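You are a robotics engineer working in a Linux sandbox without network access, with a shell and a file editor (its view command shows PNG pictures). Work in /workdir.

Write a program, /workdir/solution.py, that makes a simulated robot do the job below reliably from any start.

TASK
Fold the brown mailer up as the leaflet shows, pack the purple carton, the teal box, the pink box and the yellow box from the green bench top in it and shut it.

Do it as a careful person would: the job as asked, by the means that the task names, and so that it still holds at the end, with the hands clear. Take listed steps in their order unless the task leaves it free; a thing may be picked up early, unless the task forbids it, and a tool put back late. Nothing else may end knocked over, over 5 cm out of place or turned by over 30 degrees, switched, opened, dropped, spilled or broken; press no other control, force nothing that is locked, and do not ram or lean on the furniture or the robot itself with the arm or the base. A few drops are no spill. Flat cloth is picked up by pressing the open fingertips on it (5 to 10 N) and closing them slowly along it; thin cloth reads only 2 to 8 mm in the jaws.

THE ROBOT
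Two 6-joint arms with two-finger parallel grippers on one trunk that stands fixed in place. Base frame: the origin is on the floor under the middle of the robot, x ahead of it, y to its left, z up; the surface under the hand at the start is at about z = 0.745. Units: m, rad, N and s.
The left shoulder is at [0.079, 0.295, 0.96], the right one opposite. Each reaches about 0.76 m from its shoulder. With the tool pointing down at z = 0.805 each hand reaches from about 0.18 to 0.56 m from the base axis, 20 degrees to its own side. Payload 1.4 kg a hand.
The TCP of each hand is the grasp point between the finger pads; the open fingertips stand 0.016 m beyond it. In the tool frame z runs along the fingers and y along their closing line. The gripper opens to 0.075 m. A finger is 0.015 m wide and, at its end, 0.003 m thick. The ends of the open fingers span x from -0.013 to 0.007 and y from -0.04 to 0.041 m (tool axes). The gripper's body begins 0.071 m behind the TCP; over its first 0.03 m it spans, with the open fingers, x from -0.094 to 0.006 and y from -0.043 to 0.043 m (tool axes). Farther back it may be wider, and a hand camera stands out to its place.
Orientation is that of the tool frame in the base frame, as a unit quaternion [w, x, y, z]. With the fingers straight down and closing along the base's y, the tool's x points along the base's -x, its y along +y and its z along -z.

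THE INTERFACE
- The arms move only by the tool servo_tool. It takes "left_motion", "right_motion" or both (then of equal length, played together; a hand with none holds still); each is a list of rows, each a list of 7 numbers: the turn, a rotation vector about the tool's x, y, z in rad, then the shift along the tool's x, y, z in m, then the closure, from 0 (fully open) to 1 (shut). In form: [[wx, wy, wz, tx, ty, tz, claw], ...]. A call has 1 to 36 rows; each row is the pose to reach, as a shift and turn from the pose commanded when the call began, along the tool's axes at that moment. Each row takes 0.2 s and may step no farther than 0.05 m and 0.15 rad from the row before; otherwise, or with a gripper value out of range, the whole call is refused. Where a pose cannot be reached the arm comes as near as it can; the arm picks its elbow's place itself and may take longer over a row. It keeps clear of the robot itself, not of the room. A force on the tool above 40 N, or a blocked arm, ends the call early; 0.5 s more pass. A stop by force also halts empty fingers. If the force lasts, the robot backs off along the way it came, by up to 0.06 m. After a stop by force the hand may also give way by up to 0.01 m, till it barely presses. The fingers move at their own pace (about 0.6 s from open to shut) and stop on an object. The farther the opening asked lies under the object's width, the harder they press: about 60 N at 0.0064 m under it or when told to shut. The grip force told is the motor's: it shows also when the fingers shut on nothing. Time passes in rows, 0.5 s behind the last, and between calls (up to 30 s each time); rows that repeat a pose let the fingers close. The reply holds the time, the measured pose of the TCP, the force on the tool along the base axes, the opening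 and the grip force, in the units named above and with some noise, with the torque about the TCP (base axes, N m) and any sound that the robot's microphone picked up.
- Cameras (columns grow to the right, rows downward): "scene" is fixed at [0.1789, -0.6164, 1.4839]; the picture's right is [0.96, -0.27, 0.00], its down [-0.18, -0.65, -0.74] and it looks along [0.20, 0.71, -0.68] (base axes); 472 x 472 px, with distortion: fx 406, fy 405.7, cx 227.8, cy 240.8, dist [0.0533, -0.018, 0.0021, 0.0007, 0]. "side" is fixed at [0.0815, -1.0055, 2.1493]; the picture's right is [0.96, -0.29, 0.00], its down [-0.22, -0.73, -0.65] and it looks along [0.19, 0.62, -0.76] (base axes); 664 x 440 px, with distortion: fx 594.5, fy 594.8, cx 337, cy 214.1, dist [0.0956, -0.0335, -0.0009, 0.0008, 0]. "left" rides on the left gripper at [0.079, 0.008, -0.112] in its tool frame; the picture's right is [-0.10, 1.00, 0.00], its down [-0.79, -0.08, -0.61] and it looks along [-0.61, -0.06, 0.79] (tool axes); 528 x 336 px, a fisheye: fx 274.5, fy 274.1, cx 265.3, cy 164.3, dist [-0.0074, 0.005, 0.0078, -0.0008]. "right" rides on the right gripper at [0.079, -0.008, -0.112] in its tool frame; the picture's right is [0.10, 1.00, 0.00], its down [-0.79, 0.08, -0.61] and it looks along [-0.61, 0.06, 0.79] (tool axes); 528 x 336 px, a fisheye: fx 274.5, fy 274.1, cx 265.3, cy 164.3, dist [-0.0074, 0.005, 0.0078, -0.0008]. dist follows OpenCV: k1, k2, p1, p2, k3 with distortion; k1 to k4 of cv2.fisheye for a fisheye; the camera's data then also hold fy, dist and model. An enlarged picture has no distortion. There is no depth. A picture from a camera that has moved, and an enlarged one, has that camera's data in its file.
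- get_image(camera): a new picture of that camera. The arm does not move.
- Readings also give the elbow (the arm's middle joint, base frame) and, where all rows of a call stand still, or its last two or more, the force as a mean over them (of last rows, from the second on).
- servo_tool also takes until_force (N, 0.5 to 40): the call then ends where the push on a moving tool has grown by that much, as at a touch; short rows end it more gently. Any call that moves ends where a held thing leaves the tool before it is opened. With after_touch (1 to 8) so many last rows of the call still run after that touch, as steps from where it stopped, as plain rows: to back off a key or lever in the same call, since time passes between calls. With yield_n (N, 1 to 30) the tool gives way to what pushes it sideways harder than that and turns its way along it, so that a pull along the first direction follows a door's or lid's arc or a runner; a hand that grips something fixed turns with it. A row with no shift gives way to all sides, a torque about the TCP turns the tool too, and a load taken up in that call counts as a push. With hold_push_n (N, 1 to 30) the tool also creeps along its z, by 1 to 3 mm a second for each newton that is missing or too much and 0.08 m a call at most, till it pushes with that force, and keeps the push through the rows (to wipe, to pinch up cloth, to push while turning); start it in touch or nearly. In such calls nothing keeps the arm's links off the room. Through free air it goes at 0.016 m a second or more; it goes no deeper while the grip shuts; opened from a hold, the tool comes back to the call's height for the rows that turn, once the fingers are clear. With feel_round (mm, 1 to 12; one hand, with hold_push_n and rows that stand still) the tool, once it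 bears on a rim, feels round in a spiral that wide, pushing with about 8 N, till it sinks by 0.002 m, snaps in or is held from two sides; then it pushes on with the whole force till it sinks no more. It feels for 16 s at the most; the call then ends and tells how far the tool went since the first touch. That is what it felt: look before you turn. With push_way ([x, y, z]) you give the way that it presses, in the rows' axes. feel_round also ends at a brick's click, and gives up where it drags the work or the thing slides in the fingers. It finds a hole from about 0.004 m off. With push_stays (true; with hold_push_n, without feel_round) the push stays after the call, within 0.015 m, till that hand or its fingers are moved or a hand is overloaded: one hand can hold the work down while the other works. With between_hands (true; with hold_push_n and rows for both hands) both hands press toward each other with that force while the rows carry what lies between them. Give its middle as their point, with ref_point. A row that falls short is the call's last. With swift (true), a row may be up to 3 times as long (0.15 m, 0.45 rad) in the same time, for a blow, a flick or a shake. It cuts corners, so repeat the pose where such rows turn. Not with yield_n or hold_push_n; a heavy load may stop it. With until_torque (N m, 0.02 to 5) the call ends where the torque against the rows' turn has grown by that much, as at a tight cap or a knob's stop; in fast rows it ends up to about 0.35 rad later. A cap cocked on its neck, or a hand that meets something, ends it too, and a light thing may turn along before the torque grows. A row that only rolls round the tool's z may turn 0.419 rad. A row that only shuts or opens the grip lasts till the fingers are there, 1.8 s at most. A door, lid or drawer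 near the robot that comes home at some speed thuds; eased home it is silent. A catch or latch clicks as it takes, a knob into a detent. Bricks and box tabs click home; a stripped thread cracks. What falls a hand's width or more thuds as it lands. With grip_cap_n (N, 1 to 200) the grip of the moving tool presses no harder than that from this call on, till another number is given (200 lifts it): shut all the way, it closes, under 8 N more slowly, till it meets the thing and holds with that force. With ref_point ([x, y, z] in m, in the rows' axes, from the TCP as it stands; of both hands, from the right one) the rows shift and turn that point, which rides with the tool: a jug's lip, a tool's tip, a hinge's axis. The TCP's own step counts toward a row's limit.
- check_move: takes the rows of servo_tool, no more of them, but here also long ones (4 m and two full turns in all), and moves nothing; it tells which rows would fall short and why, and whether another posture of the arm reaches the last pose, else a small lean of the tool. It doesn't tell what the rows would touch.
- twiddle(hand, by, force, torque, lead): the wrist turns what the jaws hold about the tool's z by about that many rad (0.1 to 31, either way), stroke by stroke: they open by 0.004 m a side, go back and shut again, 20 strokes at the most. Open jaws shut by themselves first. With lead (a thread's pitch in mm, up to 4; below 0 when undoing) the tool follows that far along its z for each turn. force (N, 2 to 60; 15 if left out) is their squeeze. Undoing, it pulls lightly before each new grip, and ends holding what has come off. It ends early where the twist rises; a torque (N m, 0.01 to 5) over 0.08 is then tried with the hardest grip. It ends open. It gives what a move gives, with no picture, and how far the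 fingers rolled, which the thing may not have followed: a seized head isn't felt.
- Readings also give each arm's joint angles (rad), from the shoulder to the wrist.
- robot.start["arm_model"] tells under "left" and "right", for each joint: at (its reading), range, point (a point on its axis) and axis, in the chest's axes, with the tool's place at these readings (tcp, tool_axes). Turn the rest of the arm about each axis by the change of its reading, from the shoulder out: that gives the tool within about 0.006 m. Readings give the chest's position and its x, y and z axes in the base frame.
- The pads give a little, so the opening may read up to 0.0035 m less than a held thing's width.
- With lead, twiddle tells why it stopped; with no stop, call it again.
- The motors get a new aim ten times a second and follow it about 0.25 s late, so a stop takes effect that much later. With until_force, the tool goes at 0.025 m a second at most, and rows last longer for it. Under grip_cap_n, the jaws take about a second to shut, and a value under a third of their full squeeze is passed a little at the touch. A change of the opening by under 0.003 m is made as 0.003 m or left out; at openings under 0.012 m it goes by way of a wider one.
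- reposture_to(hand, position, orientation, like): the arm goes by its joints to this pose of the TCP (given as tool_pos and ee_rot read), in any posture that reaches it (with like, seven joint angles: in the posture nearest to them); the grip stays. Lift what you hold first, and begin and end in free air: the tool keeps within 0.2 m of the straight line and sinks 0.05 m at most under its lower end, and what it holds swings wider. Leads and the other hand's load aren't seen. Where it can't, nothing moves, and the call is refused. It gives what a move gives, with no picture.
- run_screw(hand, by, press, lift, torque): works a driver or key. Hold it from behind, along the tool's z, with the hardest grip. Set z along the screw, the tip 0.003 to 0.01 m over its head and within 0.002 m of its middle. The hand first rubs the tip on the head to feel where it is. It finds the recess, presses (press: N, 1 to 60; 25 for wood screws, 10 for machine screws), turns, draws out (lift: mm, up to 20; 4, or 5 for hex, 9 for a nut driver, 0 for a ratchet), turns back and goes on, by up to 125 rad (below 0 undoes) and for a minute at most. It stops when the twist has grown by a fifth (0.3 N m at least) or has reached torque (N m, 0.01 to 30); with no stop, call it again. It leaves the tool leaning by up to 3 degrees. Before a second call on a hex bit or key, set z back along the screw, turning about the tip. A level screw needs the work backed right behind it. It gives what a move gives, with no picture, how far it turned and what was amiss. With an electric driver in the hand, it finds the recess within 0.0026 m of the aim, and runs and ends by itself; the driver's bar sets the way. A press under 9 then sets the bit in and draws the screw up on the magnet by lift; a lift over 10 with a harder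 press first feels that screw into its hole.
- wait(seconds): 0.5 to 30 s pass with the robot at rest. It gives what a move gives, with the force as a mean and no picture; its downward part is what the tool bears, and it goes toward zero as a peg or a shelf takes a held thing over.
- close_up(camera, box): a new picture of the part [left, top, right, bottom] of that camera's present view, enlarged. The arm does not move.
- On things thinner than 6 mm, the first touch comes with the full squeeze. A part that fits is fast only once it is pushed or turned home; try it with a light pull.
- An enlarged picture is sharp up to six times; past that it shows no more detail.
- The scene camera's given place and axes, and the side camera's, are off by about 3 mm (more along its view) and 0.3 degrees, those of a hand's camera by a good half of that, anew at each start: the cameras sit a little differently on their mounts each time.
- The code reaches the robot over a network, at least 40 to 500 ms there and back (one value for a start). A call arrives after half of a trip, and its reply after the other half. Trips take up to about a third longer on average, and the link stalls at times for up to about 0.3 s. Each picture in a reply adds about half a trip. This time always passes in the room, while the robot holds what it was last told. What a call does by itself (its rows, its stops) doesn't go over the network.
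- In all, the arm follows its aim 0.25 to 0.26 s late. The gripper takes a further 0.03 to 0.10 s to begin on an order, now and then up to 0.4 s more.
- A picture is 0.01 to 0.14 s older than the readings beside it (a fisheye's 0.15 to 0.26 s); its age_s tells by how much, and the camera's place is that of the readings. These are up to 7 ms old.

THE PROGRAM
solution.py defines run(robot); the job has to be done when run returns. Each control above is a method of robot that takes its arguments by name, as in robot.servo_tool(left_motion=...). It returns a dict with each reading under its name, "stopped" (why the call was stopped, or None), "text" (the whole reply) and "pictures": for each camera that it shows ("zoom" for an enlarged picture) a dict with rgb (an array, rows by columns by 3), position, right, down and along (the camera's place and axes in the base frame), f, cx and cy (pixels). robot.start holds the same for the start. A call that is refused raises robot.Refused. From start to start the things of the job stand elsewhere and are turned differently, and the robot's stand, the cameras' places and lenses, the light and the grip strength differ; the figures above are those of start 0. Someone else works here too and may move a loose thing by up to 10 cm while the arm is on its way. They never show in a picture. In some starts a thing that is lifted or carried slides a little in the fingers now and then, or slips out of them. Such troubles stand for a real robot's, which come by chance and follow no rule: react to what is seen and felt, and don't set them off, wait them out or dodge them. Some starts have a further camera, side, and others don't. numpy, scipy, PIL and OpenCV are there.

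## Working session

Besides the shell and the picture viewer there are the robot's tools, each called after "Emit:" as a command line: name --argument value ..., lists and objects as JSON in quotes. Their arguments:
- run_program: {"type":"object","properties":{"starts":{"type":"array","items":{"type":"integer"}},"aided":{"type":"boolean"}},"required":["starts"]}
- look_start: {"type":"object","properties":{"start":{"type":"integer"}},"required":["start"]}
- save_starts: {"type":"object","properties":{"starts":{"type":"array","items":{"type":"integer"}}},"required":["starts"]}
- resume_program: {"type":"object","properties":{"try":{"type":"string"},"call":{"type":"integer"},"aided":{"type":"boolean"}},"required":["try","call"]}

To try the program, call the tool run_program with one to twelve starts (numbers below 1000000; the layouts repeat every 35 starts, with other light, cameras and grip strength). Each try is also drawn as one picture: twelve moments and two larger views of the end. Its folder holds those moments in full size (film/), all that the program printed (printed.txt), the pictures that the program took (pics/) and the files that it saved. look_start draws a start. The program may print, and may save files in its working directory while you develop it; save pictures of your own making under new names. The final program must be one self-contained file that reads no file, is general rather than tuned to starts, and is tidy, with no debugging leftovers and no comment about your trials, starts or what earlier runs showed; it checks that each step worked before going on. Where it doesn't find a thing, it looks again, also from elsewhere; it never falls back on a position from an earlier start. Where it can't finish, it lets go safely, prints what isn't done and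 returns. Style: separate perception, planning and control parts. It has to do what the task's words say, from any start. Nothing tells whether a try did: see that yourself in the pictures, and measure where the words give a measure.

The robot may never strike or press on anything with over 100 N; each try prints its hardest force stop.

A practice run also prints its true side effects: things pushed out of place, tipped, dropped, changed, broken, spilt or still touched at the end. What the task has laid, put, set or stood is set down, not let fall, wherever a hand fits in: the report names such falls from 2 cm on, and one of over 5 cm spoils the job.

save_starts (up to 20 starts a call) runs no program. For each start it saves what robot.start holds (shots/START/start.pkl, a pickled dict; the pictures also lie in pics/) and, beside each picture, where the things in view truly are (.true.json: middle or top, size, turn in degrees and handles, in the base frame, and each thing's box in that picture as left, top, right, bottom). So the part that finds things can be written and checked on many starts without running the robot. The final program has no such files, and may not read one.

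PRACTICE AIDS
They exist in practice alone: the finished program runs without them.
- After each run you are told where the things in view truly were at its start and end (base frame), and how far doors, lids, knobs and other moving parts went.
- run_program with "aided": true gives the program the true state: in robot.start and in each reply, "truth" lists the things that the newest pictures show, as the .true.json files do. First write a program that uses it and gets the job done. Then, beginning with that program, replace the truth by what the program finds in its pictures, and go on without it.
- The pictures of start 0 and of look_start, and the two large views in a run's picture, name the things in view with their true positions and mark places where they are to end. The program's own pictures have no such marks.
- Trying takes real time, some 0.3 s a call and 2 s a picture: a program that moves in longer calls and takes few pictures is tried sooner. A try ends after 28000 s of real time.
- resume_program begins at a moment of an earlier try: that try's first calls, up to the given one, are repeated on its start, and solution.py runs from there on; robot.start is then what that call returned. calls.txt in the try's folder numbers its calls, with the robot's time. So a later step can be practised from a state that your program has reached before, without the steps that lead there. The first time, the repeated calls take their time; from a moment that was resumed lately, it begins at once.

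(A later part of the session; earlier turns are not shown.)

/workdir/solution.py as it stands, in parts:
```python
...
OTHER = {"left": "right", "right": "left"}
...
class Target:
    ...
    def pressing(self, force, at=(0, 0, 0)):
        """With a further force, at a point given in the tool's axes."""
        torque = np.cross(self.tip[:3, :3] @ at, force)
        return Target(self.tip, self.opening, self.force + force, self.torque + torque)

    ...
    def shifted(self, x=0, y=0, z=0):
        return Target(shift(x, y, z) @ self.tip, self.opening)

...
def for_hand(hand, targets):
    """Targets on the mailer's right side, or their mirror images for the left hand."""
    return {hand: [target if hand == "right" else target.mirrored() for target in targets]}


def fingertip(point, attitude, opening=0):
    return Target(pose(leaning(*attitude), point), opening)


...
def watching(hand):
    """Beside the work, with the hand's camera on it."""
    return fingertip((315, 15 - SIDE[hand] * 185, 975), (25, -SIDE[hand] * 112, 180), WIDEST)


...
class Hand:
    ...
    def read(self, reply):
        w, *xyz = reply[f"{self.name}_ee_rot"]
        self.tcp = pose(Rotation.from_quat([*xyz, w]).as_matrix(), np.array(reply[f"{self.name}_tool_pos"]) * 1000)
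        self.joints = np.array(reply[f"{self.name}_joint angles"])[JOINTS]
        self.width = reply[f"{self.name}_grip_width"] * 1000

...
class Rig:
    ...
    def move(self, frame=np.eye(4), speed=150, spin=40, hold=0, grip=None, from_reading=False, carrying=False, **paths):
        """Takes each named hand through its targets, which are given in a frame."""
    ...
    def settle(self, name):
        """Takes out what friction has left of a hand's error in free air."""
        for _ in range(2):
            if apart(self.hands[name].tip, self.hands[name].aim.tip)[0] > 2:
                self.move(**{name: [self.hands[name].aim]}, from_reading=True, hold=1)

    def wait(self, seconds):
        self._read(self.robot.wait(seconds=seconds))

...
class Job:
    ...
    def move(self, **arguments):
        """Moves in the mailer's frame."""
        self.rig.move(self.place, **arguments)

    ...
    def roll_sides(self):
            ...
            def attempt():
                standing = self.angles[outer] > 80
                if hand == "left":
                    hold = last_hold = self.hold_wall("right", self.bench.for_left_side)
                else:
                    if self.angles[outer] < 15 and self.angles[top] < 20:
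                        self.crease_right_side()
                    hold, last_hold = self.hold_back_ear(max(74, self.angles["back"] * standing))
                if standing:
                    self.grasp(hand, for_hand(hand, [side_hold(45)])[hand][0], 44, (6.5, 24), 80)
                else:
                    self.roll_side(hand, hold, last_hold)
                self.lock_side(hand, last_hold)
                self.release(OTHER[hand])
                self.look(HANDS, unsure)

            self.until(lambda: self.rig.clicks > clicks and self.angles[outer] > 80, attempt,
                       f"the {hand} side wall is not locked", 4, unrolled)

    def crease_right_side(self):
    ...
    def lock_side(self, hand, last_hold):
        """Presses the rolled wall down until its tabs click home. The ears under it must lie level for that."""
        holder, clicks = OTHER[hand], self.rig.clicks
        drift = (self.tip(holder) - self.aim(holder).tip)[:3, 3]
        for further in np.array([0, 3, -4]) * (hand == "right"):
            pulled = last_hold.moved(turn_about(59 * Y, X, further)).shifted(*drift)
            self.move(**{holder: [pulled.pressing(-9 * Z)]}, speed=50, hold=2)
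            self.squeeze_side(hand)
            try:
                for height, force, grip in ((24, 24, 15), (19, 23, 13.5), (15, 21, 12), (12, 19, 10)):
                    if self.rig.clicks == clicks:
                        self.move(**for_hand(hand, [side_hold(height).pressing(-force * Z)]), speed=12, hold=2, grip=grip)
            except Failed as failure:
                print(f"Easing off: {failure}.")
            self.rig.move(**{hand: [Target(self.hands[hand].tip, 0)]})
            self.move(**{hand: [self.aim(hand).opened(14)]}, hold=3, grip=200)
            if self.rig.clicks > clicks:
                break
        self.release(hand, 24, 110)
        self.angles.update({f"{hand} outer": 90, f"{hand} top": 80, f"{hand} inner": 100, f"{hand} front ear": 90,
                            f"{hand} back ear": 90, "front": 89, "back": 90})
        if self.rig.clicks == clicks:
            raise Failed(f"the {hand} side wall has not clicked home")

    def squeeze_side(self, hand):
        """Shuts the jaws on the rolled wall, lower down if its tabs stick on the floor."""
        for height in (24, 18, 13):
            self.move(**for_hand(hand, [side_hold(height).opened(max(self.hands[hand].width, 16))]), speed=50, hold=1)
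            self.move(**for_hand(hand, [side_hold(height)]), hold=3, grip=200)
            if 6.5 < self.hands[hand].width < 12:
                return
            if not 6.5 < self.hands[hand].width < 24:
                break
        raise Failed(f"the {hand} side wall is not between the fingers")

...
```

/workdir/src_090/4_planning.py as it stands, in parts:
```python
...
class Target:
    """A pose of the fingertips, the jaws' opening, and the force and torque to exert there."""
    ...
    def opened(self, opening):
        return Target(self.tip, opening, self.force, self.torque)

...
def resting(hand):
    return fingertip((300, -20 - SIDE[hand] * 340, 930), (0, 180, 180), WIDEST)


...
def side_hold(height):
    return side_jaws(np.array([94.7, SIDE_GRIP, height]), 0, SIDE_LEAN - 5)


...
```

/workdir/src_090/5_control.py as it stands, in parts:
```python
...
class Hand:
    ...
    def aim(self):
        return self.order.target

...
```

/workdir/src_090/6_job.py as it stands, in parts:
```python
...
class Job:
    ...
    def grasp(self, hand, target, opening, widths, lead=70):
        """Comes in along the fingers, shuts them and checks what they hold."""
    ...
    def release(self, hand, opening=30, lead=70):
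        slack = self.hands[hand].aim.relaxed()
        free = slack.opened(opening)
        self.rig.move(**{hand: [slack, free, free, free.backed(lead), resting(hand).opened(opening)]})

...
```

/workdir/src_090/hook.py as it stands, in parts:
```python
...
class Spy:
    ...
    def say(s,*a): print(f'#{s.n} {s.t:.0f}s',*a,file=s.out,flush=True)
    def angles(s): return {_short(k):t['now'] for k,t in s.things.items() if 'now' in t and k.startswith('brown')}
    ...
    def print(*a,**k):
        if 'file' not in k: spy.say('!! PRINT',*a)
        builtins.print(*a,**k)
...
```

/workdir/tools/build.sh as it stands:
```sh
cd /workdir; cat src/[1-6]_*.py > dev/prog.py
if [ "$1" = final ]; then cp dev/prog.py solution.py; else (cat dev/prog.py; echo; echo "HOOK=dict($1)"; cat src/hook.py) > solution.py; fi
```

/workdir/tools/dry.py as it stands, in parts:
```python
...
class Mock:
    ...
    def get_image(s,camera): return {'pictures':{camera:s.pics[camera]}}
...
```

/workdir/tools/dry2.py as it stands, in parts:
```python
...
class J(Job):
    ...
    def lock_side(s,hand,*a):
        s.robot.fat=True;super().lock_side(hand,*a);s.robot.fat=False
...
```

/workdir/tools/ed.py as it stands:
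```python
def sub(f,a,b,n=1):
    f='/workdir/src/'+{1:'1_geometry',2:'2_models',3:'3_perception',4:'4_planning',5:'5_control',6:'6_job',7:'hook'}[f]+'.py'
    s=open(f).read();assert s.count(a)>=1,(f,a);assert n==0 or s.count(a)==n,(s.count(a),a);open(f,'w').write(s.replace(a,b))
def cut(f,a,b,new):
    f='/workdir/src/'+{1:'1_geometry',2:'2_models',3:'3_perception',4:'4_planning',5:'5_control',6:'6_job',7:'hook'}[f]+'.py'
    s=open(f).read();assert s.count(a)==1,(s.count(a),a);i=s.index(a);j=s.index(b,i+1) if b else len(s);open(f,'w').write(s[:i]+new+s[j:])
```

```bash
cd /workdir; f=runs/087_start51/log.txt; awk '/== STEP fold the lid/,/== END/' $f | cut -c1-165 | head -60; grep -h "== END" runs/087*/log.txt | sed 's/.*{/{/' | tr -d "'" | cut -c1-200 | head -4; grep -n "== STEP" runs/087_start5[01]/log.txt runs/087_start6[45]/log.txt | grep -E "roll|lid|pack" | cut -c1-70
```

```text
#509 879s == STEP fold the lid's flaps and shut it | 
#510 882s shut_lid l(-207 -82 230)e(0 1 2) r(163 -84 230)e(-1 -0 -2) | 
#515 883s LOOK shut_lid d(0.5 -0.5 -0.6) lid=2/-1 tuck=-1/0 mis 0.014 0.3s 
#516 887s hold_wall l(-327 -98 185)e(1 -2 -3) | 
#517 890s grasp l(-95 -14 45)e(2 -3 -3) | 
#518 891s grasp l(-95 -14 45)e(1 -2 -2) | 
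#519 892s grasp l(-95 -14 45)e(1 -1 -1) | 
#520 894s shut l(-95 -14 45)e(-0 -1 -1)w8.8 | M(403 -10 2 -90 0)
#521 895s bring l(-101 -11 46)e(3 -2 -1)w8.8 | M(404 -6 2 -91 0)
#522 896s bring l(-95 -15 44)e(2 -2 1)F(0 0 -8)w8.8 | 
#526 897s LOOK hold_wall d(0.9 0.5 -0.7)  mis 0.011 0.1s 
#527 900s pinch_wings r(358 -97 185)e(-0 -1 -2) | 
#528 905s pinch_wings r(127 88 122)e(-5 -8 -3) | 
#529 908s pinch_wings r(55 54 122)e(2 3 -1)F(-1 2 -0) | lid=-4 Rwing=148
#530 909s pinch_wings r(65 58 122)e(-9 -4 -1)w6.0 | lid=1 Rwing=172
#531 913s release l(-322 -106 185)e(1 1 -2) | b=90 M(407 -14 2 -94 0)
#532 914s fold_wings r(65 58 122)e(-0 -1 0)F(0 0 -5)w6.0 | 
#533 917s fold_wings l(-202 -89 230)e(-1 2 2) | 
#537 918s LOOK fold_wings d(1.1 0.4 -0.2) lid=3/0 mis 0.015 0.1s 
#538 922s pinch_wings l(-325 -123 185)e(2 -2 -3) | 
#539 926s pinch_wings l(-127 88 122)e(3 -7 -3) | 
#540 929s pinch_wings l(-55 54 122)e(-5 3 -1)F(1 2 -0) | Lwing=152 lid=-1 M(404 -17 2 -93 0)
#541 930s pinch_wings l(-65 58 122)e(7 -3 -0)w5.7 | Lwing=172
#542 931s fold_wings l(-65 58 122)e(7 -3 1)F(0 0 -3)w5.7 r(54 57 122)e(2 -3 -1)w6.0 | 
#543 934s fold_wings r(102 47 122)e(-0 -1 -1) | Rwing=104 M(410 -13 1 -92 0)
#544 935s fold_wings r(167 47 148)e(2 6 0) | 
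#545 937s fold_wings r(163 -81 230)e(-8 1 5)r(2 2 2) | 
#546 942s fold_wings l(-65 23 108)e(-0 -2 1)F(0 0 -2)w5.6 | b=91 lid=40 ye(40 -16 14 -4 1)
#550 943s LOOK put_tuck_in d(-1.3 -0.6 -1.1) lid=44/40 tuck=1/-1 mis 0.025 0.2s 
#551 946s fold_tuck r(30 -3 207)e(-4 0 -1) | 
#552 947s fold_tuck r(30 -11 198)e(1 1 -2) | 
#553 949s push_over l(-60 22 108)e(1 -3 -2)F(0 0 -2)w5.7 r(30 -28 169)e(0 3 6)F(0 -0 -3) | lid=43 tuck=21 ye(42 -16 11 -4 0)
#554 951s push_over l(-60 22 108)e(2 -3 -1)F(-0 -2 -2)w5.7 r(30 -26 142)e(1 -2 -3)F(0 2 -5) | tuck=68
#555 952s push_over l(-60 22 108)e(1 -1 -1)F(0 -3 -2)w5.6 r(30 -17 123)e(1 2 -1)F(0 4 -3) | tuck=102
#556 954s fold_tuck l(-60 22 108)e(1 -2 -2)F(0 0 -2)w6.0 r(30 -13 118)e(0 2 -1)F(-0 0 -5)w45.0 | tuck=115 M(414 -11 1 -91 0)
#557 957s guide_tuck l(-59 7 88)e(-1 0 1) r(30 -28 88)e(0 0 3)F(-0 1 -6) | Lwing=168 lid=62
#558 960s guide_tuck l(-100 -7 98)e(1 -1 -0) | Lwing=104 lid=64 tuck=112 pi(-43 -16 11 -0 0)
#559 965s guide_tuck l(-325 -116 185)e(2 1 -3) | 
#560 968s guide_tuck r(30 -48 91)e(-0 8 -2)F(0 0 -3) | lid=70 tuck=103
#561 970s press_lid r(30 -53 71)e(-3 3 -5)F(0 0 -14) | lid=91 tuck=88 M(410 -9 1 -91 0)
#562 972s press_lid r(30 -53 191)e(-6 4 -4) | 
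#563 976s shut_lid l(-205 -99 230)e(0 0 1) r(165 -92 230)e(-1 2 3) | 
#568 977s LOOK shut_lid d(1.0 -0.3 -0.5) lid=90/91 tuck=90/88 mis 0.003 0.2s 
#568 977s == END  {'Rfe': 90, 'Router': 90, 'Rtop': 78, 'Rinner': 101, 'Rbe': 90, 'f': 89, 'Ltop': 85, 'Louter': 90, 'Linner': 94, 'Lfe': 90, 'Lbe': 90, 'b': 91, 'Lw
{Rfe: 90, Router: 90, Rtop: 78, Rinner: 101, Rbe: 90, f: 89, Ltop: 85, Louter: 90, Linner: 94, Lfe: 90, Lbe: 90, b: 91, Lwing: 103, lid: 91, Rwing: 103, tuck: 88}
{f: 89, Rfe: 90, Lfe: 90, Ltop: 82, Louter: 90, Linner: 98, Router: 90, Rtop: 78, Lbe: 90, Rinner: 102, Lwing: 103, Rbe: 90, b: 91, lid: 91, tuck: 88, Rwing: 103}
{Router: 90, Lfe: 90, Rtop: 78, Rbe: 90, Rinner: 101, Rfe: 90, f: 89, Louter: 90, Ltop: 87, b: 91, Linner: 93, Lbe: 90, Rwing: 103, lid: 91, Lwing: 103, tuck: 88}
{Rfe: 90, f: 89, Router: 90, Rtop: 78, Rinner: 101, Lfe: 90, Rbe: 90, Linner: 98, b: 91, Louter: 90, Ltop: 82, Lbe: 90, Lwing: 103, lid: 91, tuck: 88, Rwing: 103}
runs/087_start51/log.txt:237:#312 559s == STEP roll the side walls in 
runs/087_start51/log.txt:302:#395 699s == STEP pack the boxes | 
runs/087_start51/log.txt:383:#509 879s == STEP fold the lid's flaps an
runs/087_start64/log.txt:229:#299 560s == STEP roll the side walls in 
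runs/087_start64/log.txt:293:#381 703s == STEP pack the boxes | 
runs/087_start64/log.txt:394:#516 920s == STEP fold the lid's flaps an
runs/087_start65/log.txt:234:#303 573s == STEP roll the side walls in 
runs/087_start65/log.txt:299:#386 722s == STEP pack the boxes | 
runs/087_start65/log.txt:405:#528 963s == STEP fold the lid's flaps an
```

```bash
cd /workdir; cat > /tmp/s1.py <<'EOF'
def ANG(tag):
    spy.get_image(camera='scene'); spy.say('ANG',tag,{k:v for k,v in spy.angles().items() if 'top' in k or 'inner' in k})
ANG('before')
for hand in ('right','left'):
    t=fingertip((93,-14,71),(8,0,180))
    job.move(**for_hand(hand,[t.shifted(z=60),t.shifted(z=8)]),hold=1)
    rig.settle(hand)
    for F in (6,12,18,24):
        job.move(**for_hand(hand,[t.pressing(-F*Z)]),speed=40,hold=2);ANG(f'{hand} {F}')
    job.move(**for_hand(hand,[t,t.shifted(z=60)]));ANG('off')
    rig.move(**{hand:[watching(hand)]})
rig.wait(30);ANG('30s');rig.wait(30);rig.wait(30);rig.wait(30);ANG('120s')
EOF
sh tools/build.sh "resume=('087_start51',395),script=open('/tmp/s1.py').read() if 0 else $(python3 -c "print(repr(open('/tmp/s1.py').read()))")" ; tail -c 9000 solution.py | grep -c HOOK; python3 -c "import ast;ast.parse(open('solution.py').read())"; grep -n "^HOOK" solution.py | cut -c1-200
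```

```text
7
2231:HOOK=dict(resume=('087_start51',395),script=open('/tmp/s1.py').read() if 0 else "def ANG(tag):\n    spy.get_image(camera='scene'); spy.say('ANG',tag,{k:v for k,v in spy.angles().items() if 'top' 
```

Emit:
resume_program --try "087_start51" --call 395 --aided true

```text
start 51: the program ran to its end; ended at 709 s after 12 calls; force stops 0; side effects: post box flap is still touched; picture: runs/091_start51/film.png
truly, at the start (base frame, m): brown mailer middle [0.32, 0.119, 0.746], turned -87.0 degrees; purple carton middle [0.361, -0.211, 0.759], turned -17.0 degrees; brown mailer inside top [0.324, 0.119, 0.748], turned -87.0 degrees; teal box middle [0.437, -0.138, 0.753], turned 0.0 degrees; pink box middle [0.456, 0.396, 0.753], turned 3.0 degrees; yellow box middle [0.358, 0.476, 0.753], turned -116.0 degrees; brown mailer right front ear middle [0.235, -0.008, 0.746], turned to -0.0 degrees (shut 90.0, open 0.0); brown mailer right outer wall middle [0.327, -0.014, 0.746], turned to -0.0 degrees (shut 90.0, open 0.0); brown mailer right wall top middle [0.329, -0.051, 0.746], turned to 0.0 degrees (shut 90.0, open 0.0); brown mailer right inner wall middle [0.331, -0.088, 0.746], turned to 0.0 degrees (shut 90.0, open 0.0); brown mailer right back ear middle [0.418, 0.003, 0.746], turned to 0.0 degrees (shut 90.0, open 0.0); brown mailer front wall middle [0.227, 0.113, 0.746], turned to 0.0 degrees (shut 90.0, open 0.0); brown mailer left wall top middle [0.31, 0.288, 0.746], turned to 0.0 degrees (shut 90.0, open 0.0); brown mailer left outer wall middle [0.312, 0.251, 0.746], turned to -0.0 degrees (shut 90.0, open 0.0); brown mailer left inner wall middle [0.308, 0.325, 0.746], turned to 0.0 degrees (shut 90.0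, open 0.0); brown mailer left front ear middle [0.221, 0.234, 0.746], turned to -0.0 degrees (shut 90.0, open 0.0)
truly, at the end (base frame, m): brown mailer middle [0.403, -0.007, 0.749], turned -91.0 degrees; purple carton middle [0.306, 0.435, 0.759], turned -60.0 degrees; brown mailer inside top [0.407, -0.007, 0.751], turned -91.0 degrees; teal box middle [0.535, 0.434, 0.753], turned 105.0 degrees; pink box middle [0.456, 0.433, 0.753], turned 105.0 degrees; yellow box middle [0.385, 0.463, 0.753], turned -76.0 degrees; brown mailer right wall top middle [0.405, -0.102, 0.818], turned to 78.8 degrees (shut 90.0, open 0.0); brown mailer right inner wall middle [0.403, -0.098, 0.785], turned to 100.5 degrees (shut 90.0, open 0.0); brown mailer right outer wall middle [0.403, -0.105, 0.784], turned to 89.7 degrees (shut 90.0, open 0.0); brown mailer right back ear middle [0.436, -0.102, 0.781], turned to 89.5 degrees (shut 90.0, open 0.0); brown mailer right front ear middle [0.37, -0.102, 0.784], turned to 89.5 degrees (shut 90.0, open 0.0); brown mailer right lid wing middle [0.472, -0.12, 0.872], turned to -1.4 degrees (shut 90.0, open 0.0); brown mailer back wall middle [0.464, -0.008, 0.781], turned to 88.9 degrees (shut 90.0, open 0.0); brown mailer lid middle [0.473, -0.008, 0.871], turned to -2.8 degrees (shut 90.0, open 0.0); brown mailer front wall middle [0.345, -0.006, 0.786], turned to 89.2 degrees (shut 90.0, open 0.0); brown mailer tuck flap middle [0.483, -0.008, 0.959], turned to -0.0 degrees (shut 90.0, open 0.0)
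truly, parts that move: brown mailer right front ear turns from 90 (shut) to 0 (open) degrees: -0 at the start, -7.5 to 163.1 on the way, 89.5 at the end; brown mailer right outer wall turns from 90 (shut) to 0 (open) degrees: -0 at the start, -0 to 91.4 on the way, 89.7 at the end; brown mailer right wall top turns from 90 (shut) to 0 (open) degrees: 0 at the start, 0 to 83.8 on the way, 78.8 at the end; brown mailer right inner wall turns from 90 (shut) to 0 (open) degrees: 0 at the start, 0 to 111.4 on the way, 100.5 at the end; brown mailer right back ear turns from 90 (shut) to 0 (open) degrees: 0 at the start, -1.1 to 147.9 on the way, 89.5 at the end; brown mailer front wall turns from 90 (shut) to 0 (open) degrees: 0 at the start, 0 to 138.6 on the way, 89.2 at the end; brown mailer left wall top turns from 90 (shut) to 0 (open) degrees: 0 at the start, 0 to 99.3 on the way, 85.3 at the end; brown mailer left outer wall turns from 90 (shut) to 0 (open) degrees: -0 at the start, -0 to 90.4 on the way, 89.6 at the end
Traceback (most recent call last):
  File "solution.py", line 2383, in run
    if HOOK.get('script'): exec(HOOK['script'],dict(G,job=job,spy=spy,rig=rig));return
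                           ~~~~^^^^^^^^^^^^^^^^^^^^^^^^^^^^^^^^^^^^^^^^^^^^^^^^
  File "<string>", line 9, in <module>
  File "solution.py", line 1456, in move
    self.rig.move(self.place, **arguments)
    ~~~~~~~~~~~~~^^^^^^^^^^^^^^^^^^^^^^^^^
  File "solution.py", line 2306, in move
    try: move0(frame,**k)
         ~~~~~^^^^^^^^^^^
  File "solution.py", line 1299, in move
    self._play(rows + rows[-1:] * hold, {} if grip is None else {"grip_cap_n": grip}, carrying)
    ~~~~~~~~~~^^^^^^^^^^^^^^^^^^^^^^^^^^^^^^^^^^^^^^^^^^^^^^^^^^^^^^^^^^^^^^^^^^^^^^^^^^^^^^^^^
  File "solution.py", line 1375, in _play
    raise Slipped(stop) if "left the tool" in stop else Failed(stop or "an arm fell short")
<run_path>.Failed: stopped in row 3 (right hand): the arm was blocked (forearm on something outside); the commanded pose is now the measured one
```

```bash
cd /workdir; cat runs/091_start51/log.txt | cut -c1-200 | head; python3 - <<'EOF'
import cv2
i=cv2.imread('runs/091_start51/film.png');cv2.imwrite('/tmp/m.png',i[600:])
EOF
```

```text
#396 699s ANG before {'right top': 78.8, 'right inner': 100.5, 'left top': 85.3, 'left inner': 94.1}
#397 702s ? r(93 -14 79)e(-1 -1 -1) | Rfe=90 Router=90 Rtop=79 Rinner=100 Rbe=90 f=89 Ltop=85 Louter=90 Linner=94 Lfe=90 Lbe=90 b=89 M(402 -7 1 -91 0) pu(306 435 14 -60 0) te(535 434 8 105 0) pi(456 4
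#398 702s ? r(93 -14 79)e(-1 1 -0) | 
#399 704s ? r(93 -14 71)e(-8 13 2)r(2 3 -1)F(0 0 -6) | 
#400 704s ANG right 6 {'right top': 78.8, 'right inner': 100.5, 'left top': 85.3, 'left inner': 94.1}
#401 705s ? r(93 -14 71)e(-12 13 1)r(2 3 -1)F(0 0 -12) | lid=-3
#402 705s ANG right 12 {'right top': 78.8, 'right inner': 100.5, 'left top': 85.3, 'left inner': 94.1}
#403 706s ? r(93 -14 71)e(-21 28 -6)r(5 6 -1)F(0 0 -18) | 
#404 706s ANG right 18 {'right top': 78.8, 'right inner': 100.5, 'left top': 85.3, 'left inner': 94.1}
#405 708s !! the right forearm leant on something, up to 16 N stopped in row 3 (right hand): the arm was blocked (forearm on something outside); the commanded pose is now the measured one
```

View /tmp/m.png

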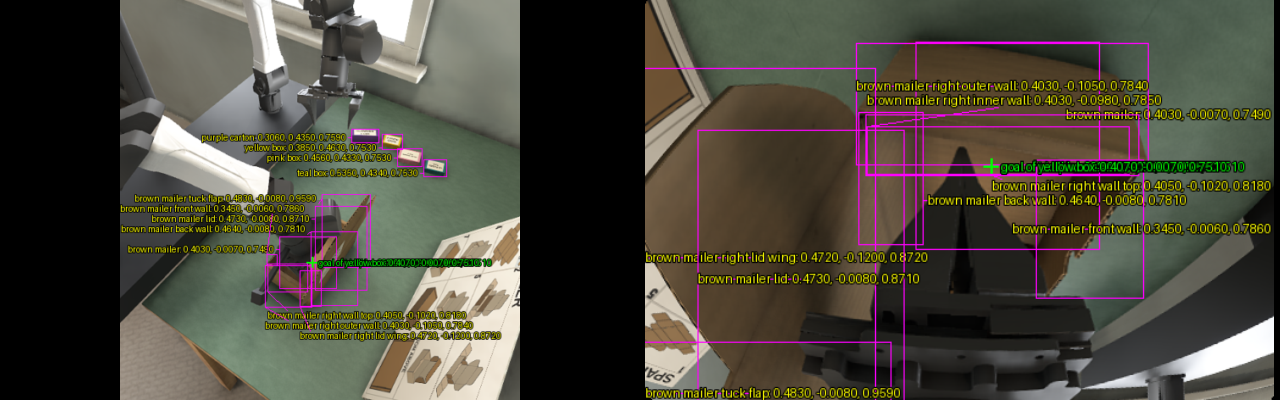

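```bash
cd /workdir; cat > /tmp/s1.py <<'EOF'
def ANG(tag):
    spy.get_image(camera='scene'); spy.say('ANG',tag,{k:v for k,v in spy.angles().items() if 'top' in k or 'inner' in k})
ANG('before')
hand='right'
for h,F,g in ((45,20,25),(45,24,15),(30,24,15)):
    rig.move(**{hand:[resting(hand)]},speed=220)
    job.grasp(hand,side_hold(h),34,(6.5,12),80);ANG('held')
    job.move(right=[side_hold(h-2).pressing(-F*Z)],speed=12,hold=2,grip=g);ANG(f'{h} {F} {g}')
    rig.move(right=[Target(job.hands[hand].tip,0)]);ANG('relaxed')
    job.move(right=[job.aim(hand).opened(14)],hold=3,grip=200);ANG('open')
    job.release(hand,24,110)
    rig.wait(30);ANG('30s')
rig.wait(30);rig.wait(30);rig.wait(30);rig.wait(30);ANG('150s')
EOF
sh tools/build.sh "resume=('087_start51',395),script=$(python3 -c "print(repr(open('/tmp/s1.py').read()))")"
```

```text
(no output)
```

Emit:
resume_program --try "087_start51" --call 395 --aided true

```text
start 51: the program ran to its end; ended at 966 s after 49 calls; force stops 0; side effects: none; picture: runs/092_start51/film.png
truly, at the start (base frame, m): brown mailer middle [0.32, 0.119, 0.746], turned -87.0 degrees; purple carton middle [0.361, -0.211, 0.759], turned -17.0 degrees; brown mailer inside top [0.324, 0.119, 0.748], turned -87.0 degrees; teal box middle [0.437, -0.138, 0.753], turned 0.0 degrees; pink box middle [0.456, 0.396, 0.753], turned 3.0 degrees; yellow box middle [0.358, 0.476, 0.753], turned -116.0 degrees; brown mailer right front ear middle [0.235, -0.008, 0.746], turned to -0.0 degrees (shut 90.0, open 0.0); brown mailer right outer wall middle [0.327, -0.014, 0.746], turned to -0.0 degrees (shut 90.0, open 0.0); brown mailer right wall top middle [0.329, -0.051, 0.746], turned to 0.0 degrees (shut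 90.0, open 0.0); brown mailer right inner wall middle [0.331, -0.088, 0.746], turned to 0.0 degrees (shut 90.0, open 0.0); brown mailer right back ear middle [0.418, 0.003, 0.746], turned to 0.0 degrees (shut 90.0, open 0.0); brown mailer front wall middle [0.227, 0.113, 0.746], turned to 0.0 degrees (shut 90.0, open 0.0); brown mailer left wall top middle [0.31, 0.288, 0.746], turned to 0.0 degrees (shut 90.0, open 0.0); brown mailer left outer wall middle [0.312, 0.251, 0.746], turned to -0.0 degrees (shut 90.0, open 0.0); brown mailer left inner wall middle [0.308, 0.325, 0.746], turned to 0.0 degrees (shut 90.0, open 0.0); brown mailer left front ear middle [0.221, 0.234, 0.746], turned to -0.0 degrees (shut 90.0, open 0.0)
truly, at the end (base frame, m): brown mailer middle [0.4, -0.008, 0.746], turned -93.0 degrees; purple carton middle [0.306, 0.435, 0.759], turned -60.0 degrees; brown mailer inside top [0.404, -0.008, 0.748], turned -93.0 degrees; teal box middle [0.535, 0.434, 0.753], turned 105.0 degrees; pink box middle [0.456, 0.433, 0.753], turned 105.0 degrees; yellow box middle [0.385, 0.463, 0.753], turned -76.0 degrees; brown mailer left lid wing middle [0.466, 0.102, 0.872], turned to -0.4 degrees (shut 90.0, open 0.0); brown mailer left wall top middle [0.404, 0.087, 0.815], turned to 85.3 degrees (shut 90.0, open 0.0); brown mailer tuck flap middle [0.462, -0.01, 0.96], turned to 0.0 degrees (shut 90.0, open 0.0); brown mailer left outer wall middle [0.404, 0.091, 0.781], turned to 89.6 degrees (shut 90.0, open 0.0); brown mailer left inner wall middle [0.404, 0.084, 0.782], turned to 94.1 degrees (shut 90.0, open 0.0); brown mailer left back ear middle [0.437, 0.086, 0.779], turned to 89.5 degrees (shut 90.0, open 0.0); brown mailer lid middle [0.461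, -0.01, 0.872], turned to -0.7 degrees (shut 90.0, open 0.0); brown mailer right lid wing middle [0.456, -0.123, 0.872], turned to -1.4 degrees (shut 90.0, open 0.0); brown mailer front wall middle [0.34, -0.005, 0.78], turned to 89.4 degrees (shut 90.0, open 0.0); brown mailer right wall top middle [0.395, -0.103, 0.815], turned to 84.2 degrees (shut 90.0, open 0.0)
truly, parts that move: brown mailer right front ear turns from 90 (shut) to 0 (open) degrees: -0 at the start, -0 to 89.6 on the way, 89.5 at the end; brown mailer right outer wall turns from 90 (shut) to 0 (open) degrees: -0 at the start, -0 to 90 on the way, 89.6 at the end; brown mailer right wall top turns from 90 (shut) to 0 (open) degrees: 0 at the start, 0 to 85.2 on the way, 84.2 at the end; brown mailer right inner wall turns from 90 (shut) to 0 (open) degrees: 0 at the start, 0 to 102 on the way, 95.2 at the end; brown mailer right back ear turns from 90 (shut) to 0 (open) degrees: 0 at the start, 0 to 0 on the way, 0 at the end; brown mailer front wall turns from 90 (shut) to 0 (open) degrees: 0 at the start, 0 to 89.4 on the way, 89.4 at the end; brown mailer left wall top turns from 90 (shut) to 0 (open) degrees: 0 at the start, 0 to 85.3 on the way, 85.3 at the end; brown mailer left outer wall turns from 90 (shut) to 0 (open) degrees: -0 at the start, -0 to 89.6 on the way, 89.6 at the end
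```

```bash
cd /workdir; grep -v "grasp\|release" runs/092_start51/log.txt | cut -c1-130 | head -50
```

```text
#396 699s ANG before {'right top': 78.8, 'right inner': 100.5, 'left top': 85.3, 'left inner': 94.1}
#397 702s ? r(356 -98 185)e(0 -2 -2) | Rfe=90 Router=90 Rtop=79 Rinner=100 Rbe=90 f=89 Ltop=85 Louter=90 Linner=94 Lfe=90 Lbe=90 b
#401 709s shut r(95 -14 45)e(1 -2 -1)w8.7 | 
#402 709s ANG held {'right top': 78.9, 'right inner': 101.4, 'left top': 85.3, 'left inner': 94.1}
#403 711s ? r(95 -14 43)e(-1 -4 -0)F(0 0 -20)w9.0R(1 2 25) | 
#404 711s ANG 45 20 25 {'right top': 78.9, 'right inner': 101.3, 'left top': 85.3, 'left inner': 94.1}
#405 712s ? r(93 -18 43)e(2 1 1)w9.0 | 
#406 712s ANG relaxed {'right top': 78.9, 'right inner': 101.3, 'left top': 85.3, 'left inner': 94.1}
#407 714s ? r(93 -18 43)e(2 -3 -1) | 
#408 714s ANG open {'right top': 78.3, 'right inner': 101.0, 'left top': 85.3, 'left inner': 94.1}
#411 749s ANG 30s {'right top': 78.3, 'right inner': 101.0, 'left top': 85.3, 'left inner': 94.1}
#412 750s ? r(356 -98 185)e(4 -1 -0) | 
#415 756s shut r(95 -14 45)e(-1 2 0)w8.7 | 
#416 756s ANG held {'right top': 78.2, 'right inner': 102.0, 'left top': 85.3, 'left inner': 94.1}
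#417 758s ? r(95 -14 43)e(-1 -3 -13)F(0 0 -24)w9.5R(2 2 22) | Rtop=82 Rinner=98
#418 758s ANG 45 24 15 {'right top': 82.0, 'right inner': 98.3, 'left top': 85.3, 'left inner': 94.1}
#419 759s ? r(94 -17 30)e(-0 2 0)w9.2 | 
#420 759s ANG relaxed {'right top': 82.0, 'right inner': 98.3, 'left top': 85.3, 'left inner': 94.1}
#421 762s ? r(94 -17 30)e(0 2 1) | 
#422 762s ANG open {'right top': 81.2, 'right inner': 98.1, 'left top': 85.3, 'left inner': 94.1}
#425 796s ANG 30s {'right top': 81.2, 'right inner': 98.1, 'left top': 85.3, 'left inner': 94.1}
#426 798s ? r(356 -98 185)e(2 -0 1) | 
#429 803s shut r(95 -14 30)e(-0 2 -0)w8.6 | 
#430 803s ANG held {'right top': 81.2, 'right inner': 99.1, 'left top': 85.3, 'left inner': 94.1}
#431 805s ? r(95 -14 28)e(0 -6 -18)F(0 0 -24)w9.2 | Rtop=85 Rinner=95
#432 805s ANG 30 24 15 {'right top': 85.2, 'right inner': 95.2, 'left top': 85.3, 'left inner': 94.1}
#433 807s ? r(95 -20 10)e(1 1 1)w9.1 | 
#434 807s ANG relaxed {'right top': 85.2, 'right inner': 95.2, 'left top': 85.3, 'left inner': 94.1}
#435 809s ? r(95 -20 10)e(0 2 2) | 
#436 809s ANG open {'right top': 84.2, 'right inner': 95.2, 'left top': 85.3, 'left inner': 94.1}
#439 844s ANG 30s {'right top': 84.2, 'right inner': 95.2, 'left top': 85.3, 'left inner': 94.1}
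#444 966s ANG 150s {'right top': 84.2, 'right inner': 95.2, 'left top': 85.3, 'left inner': 94.1}
```

```bash
cd /workdir; python3 - <<'EOF'
import sys; sys.path.insert(0,'tools')
from ed import *
sub(6,'''                self.lock_side(hand, last_hold)
                self.release(OTHER[hand])
''','''                self.lock_side(hand, last_hold)
                if hand == "left":      # only now do the ears lie quite level, so that the first wall can go fully down
                    self.draw_down("right", [(28, 24, 15)], self.rig.clicks)
                    self.release("right", 24, 110)
                else:
                    self.release("left")
''')
sub(6,'''            try:
                for height, force, grip in ((24, 24, 15), (19, 23, 13.5), (15, 21, 12), (12, 19, 10)):
                    if self.rig.clicks == clicks:
                        self.move(**for_hand(hand, [side_hold(height).pressing(-force * Z)]), speed=12, hold=2, grip=grip)
            except Failed as failure:
                print(f"Easing off: {failure}.")
            self.rig.move(**{hand: [Target(self.hands[hand].tip, 0)]})
            self.move(**{hand: [self.aim(hand).opened(14)]}, hold=3, grip=200)
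''','''            self.draw_down(hand, [(24, 24, 15), (19, 23, 13.5), (15, 21, 12), (12, 19, 10)], clicks)
''')
sub(6,'''    def squeeze_side(self, hand):
''','''    def draw_down(self, hand, strokes, clicks):
        """Slides the jaws down a rolled wall, stroke by stroke until there is a further click, and loosens them."""
        try:
            for height, force, grip in strokes:
                if self.rig.clicks == clicks:
                    self.move(**for_hand(hand, [side_hold(height).pressing(-force * Z)]), speed=12, hold=2, grip=grip)
        except Failed as failure:
            print(f"Easing off: {failure}.")
        self.rig.move(**{hand: [Target(self.hands[hand].tip, 0)]})
        self.move(**{hand: [self.aim(hand).opened(14)]}, hold=3, grip=200)

    def squeeze_side(self, hand):
''')
EOF
sh tools/build.sh final; diff solution_090.py solution.py; grep -c "HOOK\|open(" solution.py; timeout 400 python3 -u tools/dry2.py 3 2>&1 | grep -v "the tuck" | tail -5
```

```text
1931c1931,1935
<                 self.release(OTHER[hand])
---
>                 if hand == "left":      # only now do the ears lie quite level, so that the first wall can go fully down
>                     self.draw_down("right", [(28, 24, 15)], self.rig.clicks)
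>                     self.release("right", 24, 110)
>                 else:
>                     self.release("left")
2007,2014c2011
<             try:
<                 for height, force, grip in ((24, 24, 15), (19, 23, 13.5), (15, 21, 12), (12, 19, 10)):
<                     if self.rig.clicks == clicks:
<                         self.move(**for_hand(hand, [side_hold(height).pressing(-force * Z)]), speed=12, hold=2, grip=grip)
<             except Failed as failure:
<                 print(f"Easing off: {failure}.")
<             self.rig.move(**{hand: [Target(self.hands[hand].tip, 0)]})
<             self.move(**{hand: [self.aim(hand).opened(14)]}, hold=3, grip=200)
---
>             self.draw_down(hand, [(24, 24, 15), (19, 23, 13.5), (15, 21, 12), (12, 19, 10)], clicks)
2021a2019,2029
> 
>     def draw_down(self, hand, strokes, clicks):
>         """Slides the jaws down a rolled wall, stroke by stroke until there is a further click, and loosens them."""
>         try:
>             for height, force, grip in strokes:
>                 if self.rig.clicks == clicks:
>                     self.move(**for_hand(hand, [side_hold(height).pressing(-force * Z)]), speed=12, hold=2, grip=grip)
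>         except Failed as failure:
>             print(f"Easing off: {failure}.")
>         self.rig.move(**{hand: [Target(self.hands[hand].tip, 0)]})
>         self.move(**{hand: [self.aim(hand).opened(14)]}, hold=3, grip=200)
0
('near left j5', 'turn_back_wall:1865/attempt:1844') 1 [(0.19, 3)]
('low left', 'turn_back_wall:1865/attempt:1844') 1 [(-10.6, 3)]
('low left', 'turn_back_wall:1868/attempt:1844') 1 [(-5.48, 3)]
('body left', 'release:1533/attempt:1935') 1 [(-7.04, 3)]
('near right j4', 'put_tuck_in:2168/attempt:2113') 1 [(0.19, 3)]
```

Emit:
run_program --starts '[176,178,179,181,183,187,188,190,192,193,195,197]'

```text
start 176: the program ran to its end; ended at 962 s after 549 calls; force stops 1, the hardest at 40 N; side effects: none; picture: runs/093_start176/film.png
truly, at the start (base frame, m): brown mailer middle [0.339, 0.056, 0.746], turned -81.0 degrees; purple carton middle [0.51, -0.233, 0.759], turned 2.0 degrees; brown mailer inside top [0.343, 0.056, 0.748], turned -81.0 degrees; teal box middle [0.408, -0.24, 0.753], turned -2.0 degrees; pink box middle [0.496, 0.334, 0.753], turned 79.0 degrees; yellow box middle [0.388, 0.398, 0.753], turned 115.0 degrees; brown mailer right outer wall middle [0.361, -0.075, 0.746], turned to -0.0 degrees (shut 90.0, open 0.0); brown mailer right wall top middle [0.367, -0.112, 0.746], turned to 0.0 degrees (shut 90.0, open 0.0); brown mailer right front ear middle [0.269, -0.079, 0.746], turned to -0.0 degrees (shut 90.0, open 0.0); brown mailer right inner wall middle [0.373, -0.148, 0.746], turned to 0.0 degrees (shut 90.0, open 0.0); brown mailer right back ear middle [0.449, -0.049, 0.746], turned to 0.0 degrees (shut 90.0, open 0.0); brown mailer front wall middle [0.248, 0.041, 0.746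], turned to 0.0 degrees (shut 90.0, open 0.0); brown mailer back wall middle [0.431, 0.071, 0.746], turned to -0.0 degrees (shut 90.0, open 0.0); brown mailer right lid wing middle [0.54, -0.025, 0.746], turned to 0.0 degrees (shut 90.0, open 0.0); brown mailer lid middle [0.521, 0.086, 0.746], turned to -0.0 degrees (shut 90.0, open 0.0); brown mailer left front ear middle [0.229, 0.16, 0.746], turned to -0.0 degrees (shut 90.0, open 0.0)
truly, at the end (base frame, m): brown mailer middle [0.4, 0.0, 0.746], turned -90.0 degrees; purple carton middle [0.443, 0.004, 0.762], turned 0.0 degrees; brown mailer inside top [0.404, 0.0, 0.748], turned -90.0 degrees; teal box middle [0.38, -0.001, 0.756], turned 87.0 degrees; pink box middle [0.384, 0.042, 0.756], turned 86.0 degrees; yellow box middle [0.381, -0.042, 0.756], turned 85.0 degrees; brown mailer right wall top middle [0.4, -0.095, 0.815], turned to 86.5 degrees (shut 90.0, open 0.0); brown mailer left wall top middle [0.4, 0.095, 0.815], turned to 82.0 degrees (shut 90.0, open 0.0); brown mailer right front ear middle [0.367, -0.095, 0.78], turned to 89.5 degrees (shut 90.0, open 0.0); brown mailer right outer wall middle [0.4, -0.098, 0.781], turned to 89.6 degrees (shut 90.0, open 0.0); brown mailer left front ear middle [0.367, 0.096, 0.78], turned to 89.5 degrees (shut 90.0, open 0.0); brown mailer right lid wing middle [0.401, -0.081, 0.787], turned to 103.1 degrees (shut 90.0, open 0.0); brown mailer right inner wall middle [0.4, -0.091, 0.781], turned to 92.9 degrees (shut 90.0, open 0.0); brown mailer left outer wall middle [0.4, 0.099, 0.781], turned to 89.6 degrees (shut 90.0, open 0.0); brown mailer left inner wall middle [0.4, 0.092, 0.782], turned to 97.4 degrees (shut 90.0, open 0.0); brown mailer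 left lid wing middle [0.401, 0.082, 0.788], turned to 103.2 degrees (shut 90.0, open 0.0)
truly, parts that move: brown mailer right outer wall turns from 90 (shut) to 0 (open) degrees: -0 at the start, -0 to 91.7 on the way, 89.6 at the end; brown mailer right wall top turns from 90 (shut) to 0 (open) degrees: 0 at the start, 0 to 88 on the way, 86.5 at the end; brown mailer right front ear turns from 90 (shut) to 0 (open) degrees: -0 at the start, -4.9 to 160.3 on the way, 89.5 at the end; brown mailer right inner wall turns from 90 (shut) to 0 (open) degrees: 0 at the start, 0 to 104.6 on the way, 92.9 at the end; brown mailer right back ear turns from 90 (shut) to 0 (open) degrees: 0 at the start, -1 to 154.1 on the way, 89.5 at the end; brown mailer front wall turns from 90 (shut) to 0 (open) degrees: 0 at the start, 0 to 137.2 on the way, 89.2 at the end; brown mailer back wall turns from 90 (shut) to 0 (open) degrees: -0 at the start, -0.3 to 138.2 on the way, 91.1 at the end; brown mailer right lid wing turns from 90 (shut) to 0 (open) degrees: 0 at the start, -0.4 to 172 on the way, 103.1 at the end
The mailer is folded, packed and shut.

start 178: the program ran to its end; ended at 971 s after 569 calls; force stops 0; side effects: none; picture: runs/093_start178/film.png
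truly, at the start (base frame, m): brown mailer middle [0.394, 0.023, 0.747], turned -117.0 degrees; purple carton middle [0.569, -0.24, 0.759], turned -8.0 degrees; brown mailer inside top [0.398, 0.021, 0.748], turned -117.0 degrees; teal box middle [0.413, -0.21, 0.753], turned 132.0 degrees; pink box middle [0.443, 0.436, 0.753], turned -49.0 degrees; yellow box middle [0.601, 0.157, 0.753], turned -161.0 degrees; brown mailer right outer wall middle [0.334, -0.095, 0.746], turned to -0.0 degrees (shut 90.0, open 0.0); brown mailer left front ear middle [0.367, 0.173, 0.747], turned to -0.0 degrees (shut 90.0, open 0.0); brown mailer right wall top middle [0.318, -0.128, 0.746], turned to 0.0 degrees (shut 90.0, open 0.0); brown mailer right front ear middle [0.258, -0.044, 0.747], turned to -0.0 degrees (shut 90.0, open 0.0); brown mailer right inner wall middle [0.301, -0.161, 0.746], turned to 0.0 degrees (shut 90.0, open 0.0); brown mailer right back ear middle [0.421, -0.126, 0.746], turned to 0.0 degrees (shut 90.0, open 0.0); brown mailer left outer wall middle [0.454, 0.142, 0.747], turned to -0.0 degrees (shut 90.0, open 0.0); brown mailer left wall top middle [0.471, 0.175, 0.747], turned to -0.0 degrees (shut 90.0, open 0.0); brown mailer front wall middle [0.311, 0.065, 0.747], turned to 0.0 degrees (shut 90.0, open 0.0); brown mailer left inner wall middle [0.487, 0.208, 0.747], turned to -0.0 degrees (shut 90.0, open 0.0)
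truly, at the end (base frame, m): brown mailer middle [0.407, 0.004, 0.746], turned -89.0 degrees; purple carton middle [0.449, 0.009, 0.762], turned -179.0 degrees; brown mailer inside top [0.411, 0.004, 0.748], turned -89.0 degrees; teal box middle [0.387, 0.006, 0.756], turned 89.0 degrees; pink box middle [0.392, 0.048, 0.756], turned -90.0 degrees; yellow box middle [0.395, -0.037, 0.756], turned -92.0 degrees; brown mailer right wall top middle [0.408, -0.091, 0.815], turned to 82.7 degrees (shut 90.0, open 0.0); brown mailer left wall top middle [0.405, 0.099, 0.815], turned to 87.0 degrees (shut 90.0, open 0.0); brown mailer right front ear middle [0.375, -0.091, 0.779], turned to 89.5 degrees (shut 90.0, open 0.0); brown mailer right outer wall middle [0.408, -0.094, 0.781], turned to 89.6 degrees (shut 90.0, open 0.0); brown mailer right lid wing middle [0.409, -0.077, 0.787], turned to 103.1 degrees (shut 90.0, open 0.0); brown mailer right inner wall middle [0.408, -0.087, 0.782], turned to 96.7 degrees (shut 90.0, open 0.0); brown mailer left front ear middle [0.372, 0.099, 0.779], turned to 89.5 degrees (shut 90.0, open 0.0); brown mailer left outer wall middle [0.405, 0.103, 0.781], turned to 89.6 degrees (shut 90.0, open 0.0); brown mailer left inner wall middle [0.405, 0.096, 0.781], turned to 92.4 degrees (shut 90.0, open 0.0); brown mailer left lid wing middle [0.406, 0.085, 0.788], turned to 103.2 degrees (shut 90.0, open 0.0)
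truly, parts that move: brown mailer right outer wall turns from 90 (shut) to 0 (open) degrees: -0 at the start, -0 to 91.5 on the way, 89.6 at the end; brown mailer left front ear turns from 90 (shut) to 0 (open) degrees: -0 at the start, -5.4 to 161 on the way, 89.5 at the end; brown mailer right wall top turns from 90 (shut) to 0 (open) degrees: 0 at the start, 0 to 84.6 on the way, 82.7 at the end; brown mailer right front ear turns from 90 (shut) to 0 (open) degrees: -0 at the start, -5.4 to 163.3 on the way, 89.5 at the end; brown mailer right inner wall turns from 90 (shut) to 0 (open) degrees: 0 at the start, 0 to 112.6 on the way, 96.7 at the end; brown mailer right back ear turns from 90 (shut) to 0 (open) degrees: 0 at the start, -1.1 to 151.8 on the way, 89.5 at the end; brown mailer left outer wall turns from 90 (shut) to 0 (open) degrees: -0 at the start, -0 to 90.4 on the way, 89.6 at the end; brown mailer left wall top turns from 90 (shut) to 0 (open) degrees: -0 at the start, -0 to 99.2 on the way, 87 at the end
The mailer is folded, packed and shut.

start 179: the program ran to its end; ended at 1039 s after 577 calls; force stops 0; side effects: none; picture: runs/093_start179/film.png
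truly, at the start (base frame, m): brown mailer middle [0.328, 0.029, 0.746], turned -97.0 degrees; purple carton middle [0.278, -0.267, 0.759], turned -94.0 degrees; brown mailer inside top [0.332, 0.029, 0.748], turned -97.0 degrees; teal box middle [0.532, -0.239, 0.753], turned -103.0 degrees; pink box middle [0.327, 0.354, 0.753], turned 64.0 degrees; yellow box middle [0.242, 0.301, 0.753], turned 96.0 degrees; brown mailer right front ear middle [0.223, -0.08, 0.746], turned to -0.0 degrees (shut 90.0, open 0.0); brown mailer right outer wall middle [0.312, -0.102, 0.746], turned to -0.0 degrees (shut 90.0, open 0.0); brown mailer right wall top middle [0.308, -0.139, 0.746], turned to 0.0 degrees (shut 90.0, open 0.0); brown mailer front wall middle [0.236, 0.04, 0.746], turned to 0.0 degrees (shut 90.0, open 0.0); brown mailer right inner wall middle [0.304, -0.176, 0.746], turned to 0.0 degrees (shut 90.0, open 0.0); brown mailer left front ear middle [0.251, 0.16, 0.746], turned to -0.0 degrees (shut 90.0, open 0.0); brown mailer left outer wall middle [0.343, 0.161, 0.746], turned to -0.0 degrees (shut 90.0, open 0.0); brown mailer right back ear middle [0.405, -0.102, 0.746], turned to 0.0 degrees (shut 90.0, open 0.0); brown mailer left wall top middle [0.348, 0.198, 0.746], turned to 0.0 degrees (shut 90.0, open 0.0); brown mailer left inner wall middle [0.352, 0.235, 0.746], turned to 0.0 degrees (shut 90.0, open 0.0)
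truly, at the end (base frame, m): brown mailer middle [0.411, 0.009, 0.746], turned -88.0 degrees; purple carton middle [0.453, 0.014, 0.762], turned -178.0 degrees; brown mailer inside top [0.415, 0.009, 0.748], turned -88.0 degrees; teal box middle [0.389, 0.008, 0.756], turned -90.0 degrees; pink box middle [0.392, 0.051, 0.756], turned 90.0 degrees; yellow box middle [0.399, -0.033, 0.756], turned 86.0 degrees; brown mailer right wall top middle [0.414, -0.086, 0.815], turned to 82.6 degrees (shut 90.0, open 0.0); brown mailer left wall top middle [0.408, 0.104, 0.815], turned to 85.3 degrees (shut 90.0, open 0.0); brown mailer right front ear middle [0.381, -0.087, 0.779], turned to 89.5 degrees (shut 90.0, open 0.0); brown mailer right outer wall middle [0.414, -0.09, 0.781], turned to 89.6 degrees (shut 90.0, open 0.0); brown mailer right lid wing middle [0.415, -0.072, 0.787], turned to 103.1 degrees (shut 90.0, open 0.0); brown mailer right inner wall middle [0.414, -0.083, 0.782], turned to 96.8 degrees (shut 90.0, open 0.0); brown mailer left front ear middle [0.375, 0.103, 0.779], turned to 89.5 degrees (shut 90.0, open 0.0); brown mailer left outer wall middle [0.408, 0.107, 0.781], turned to 89.6 degrees (shut 90.0, open 0.0); brown mailer left inner wall middle [0.408, 0.1, 0.782], turned to 94.1 degrees (shut 90.0, open 0.0); brown mailer left lid wing middle [0.409, 0.09, 0.788], turned to 103.2 degrees (shut 90.0, open 0.0)
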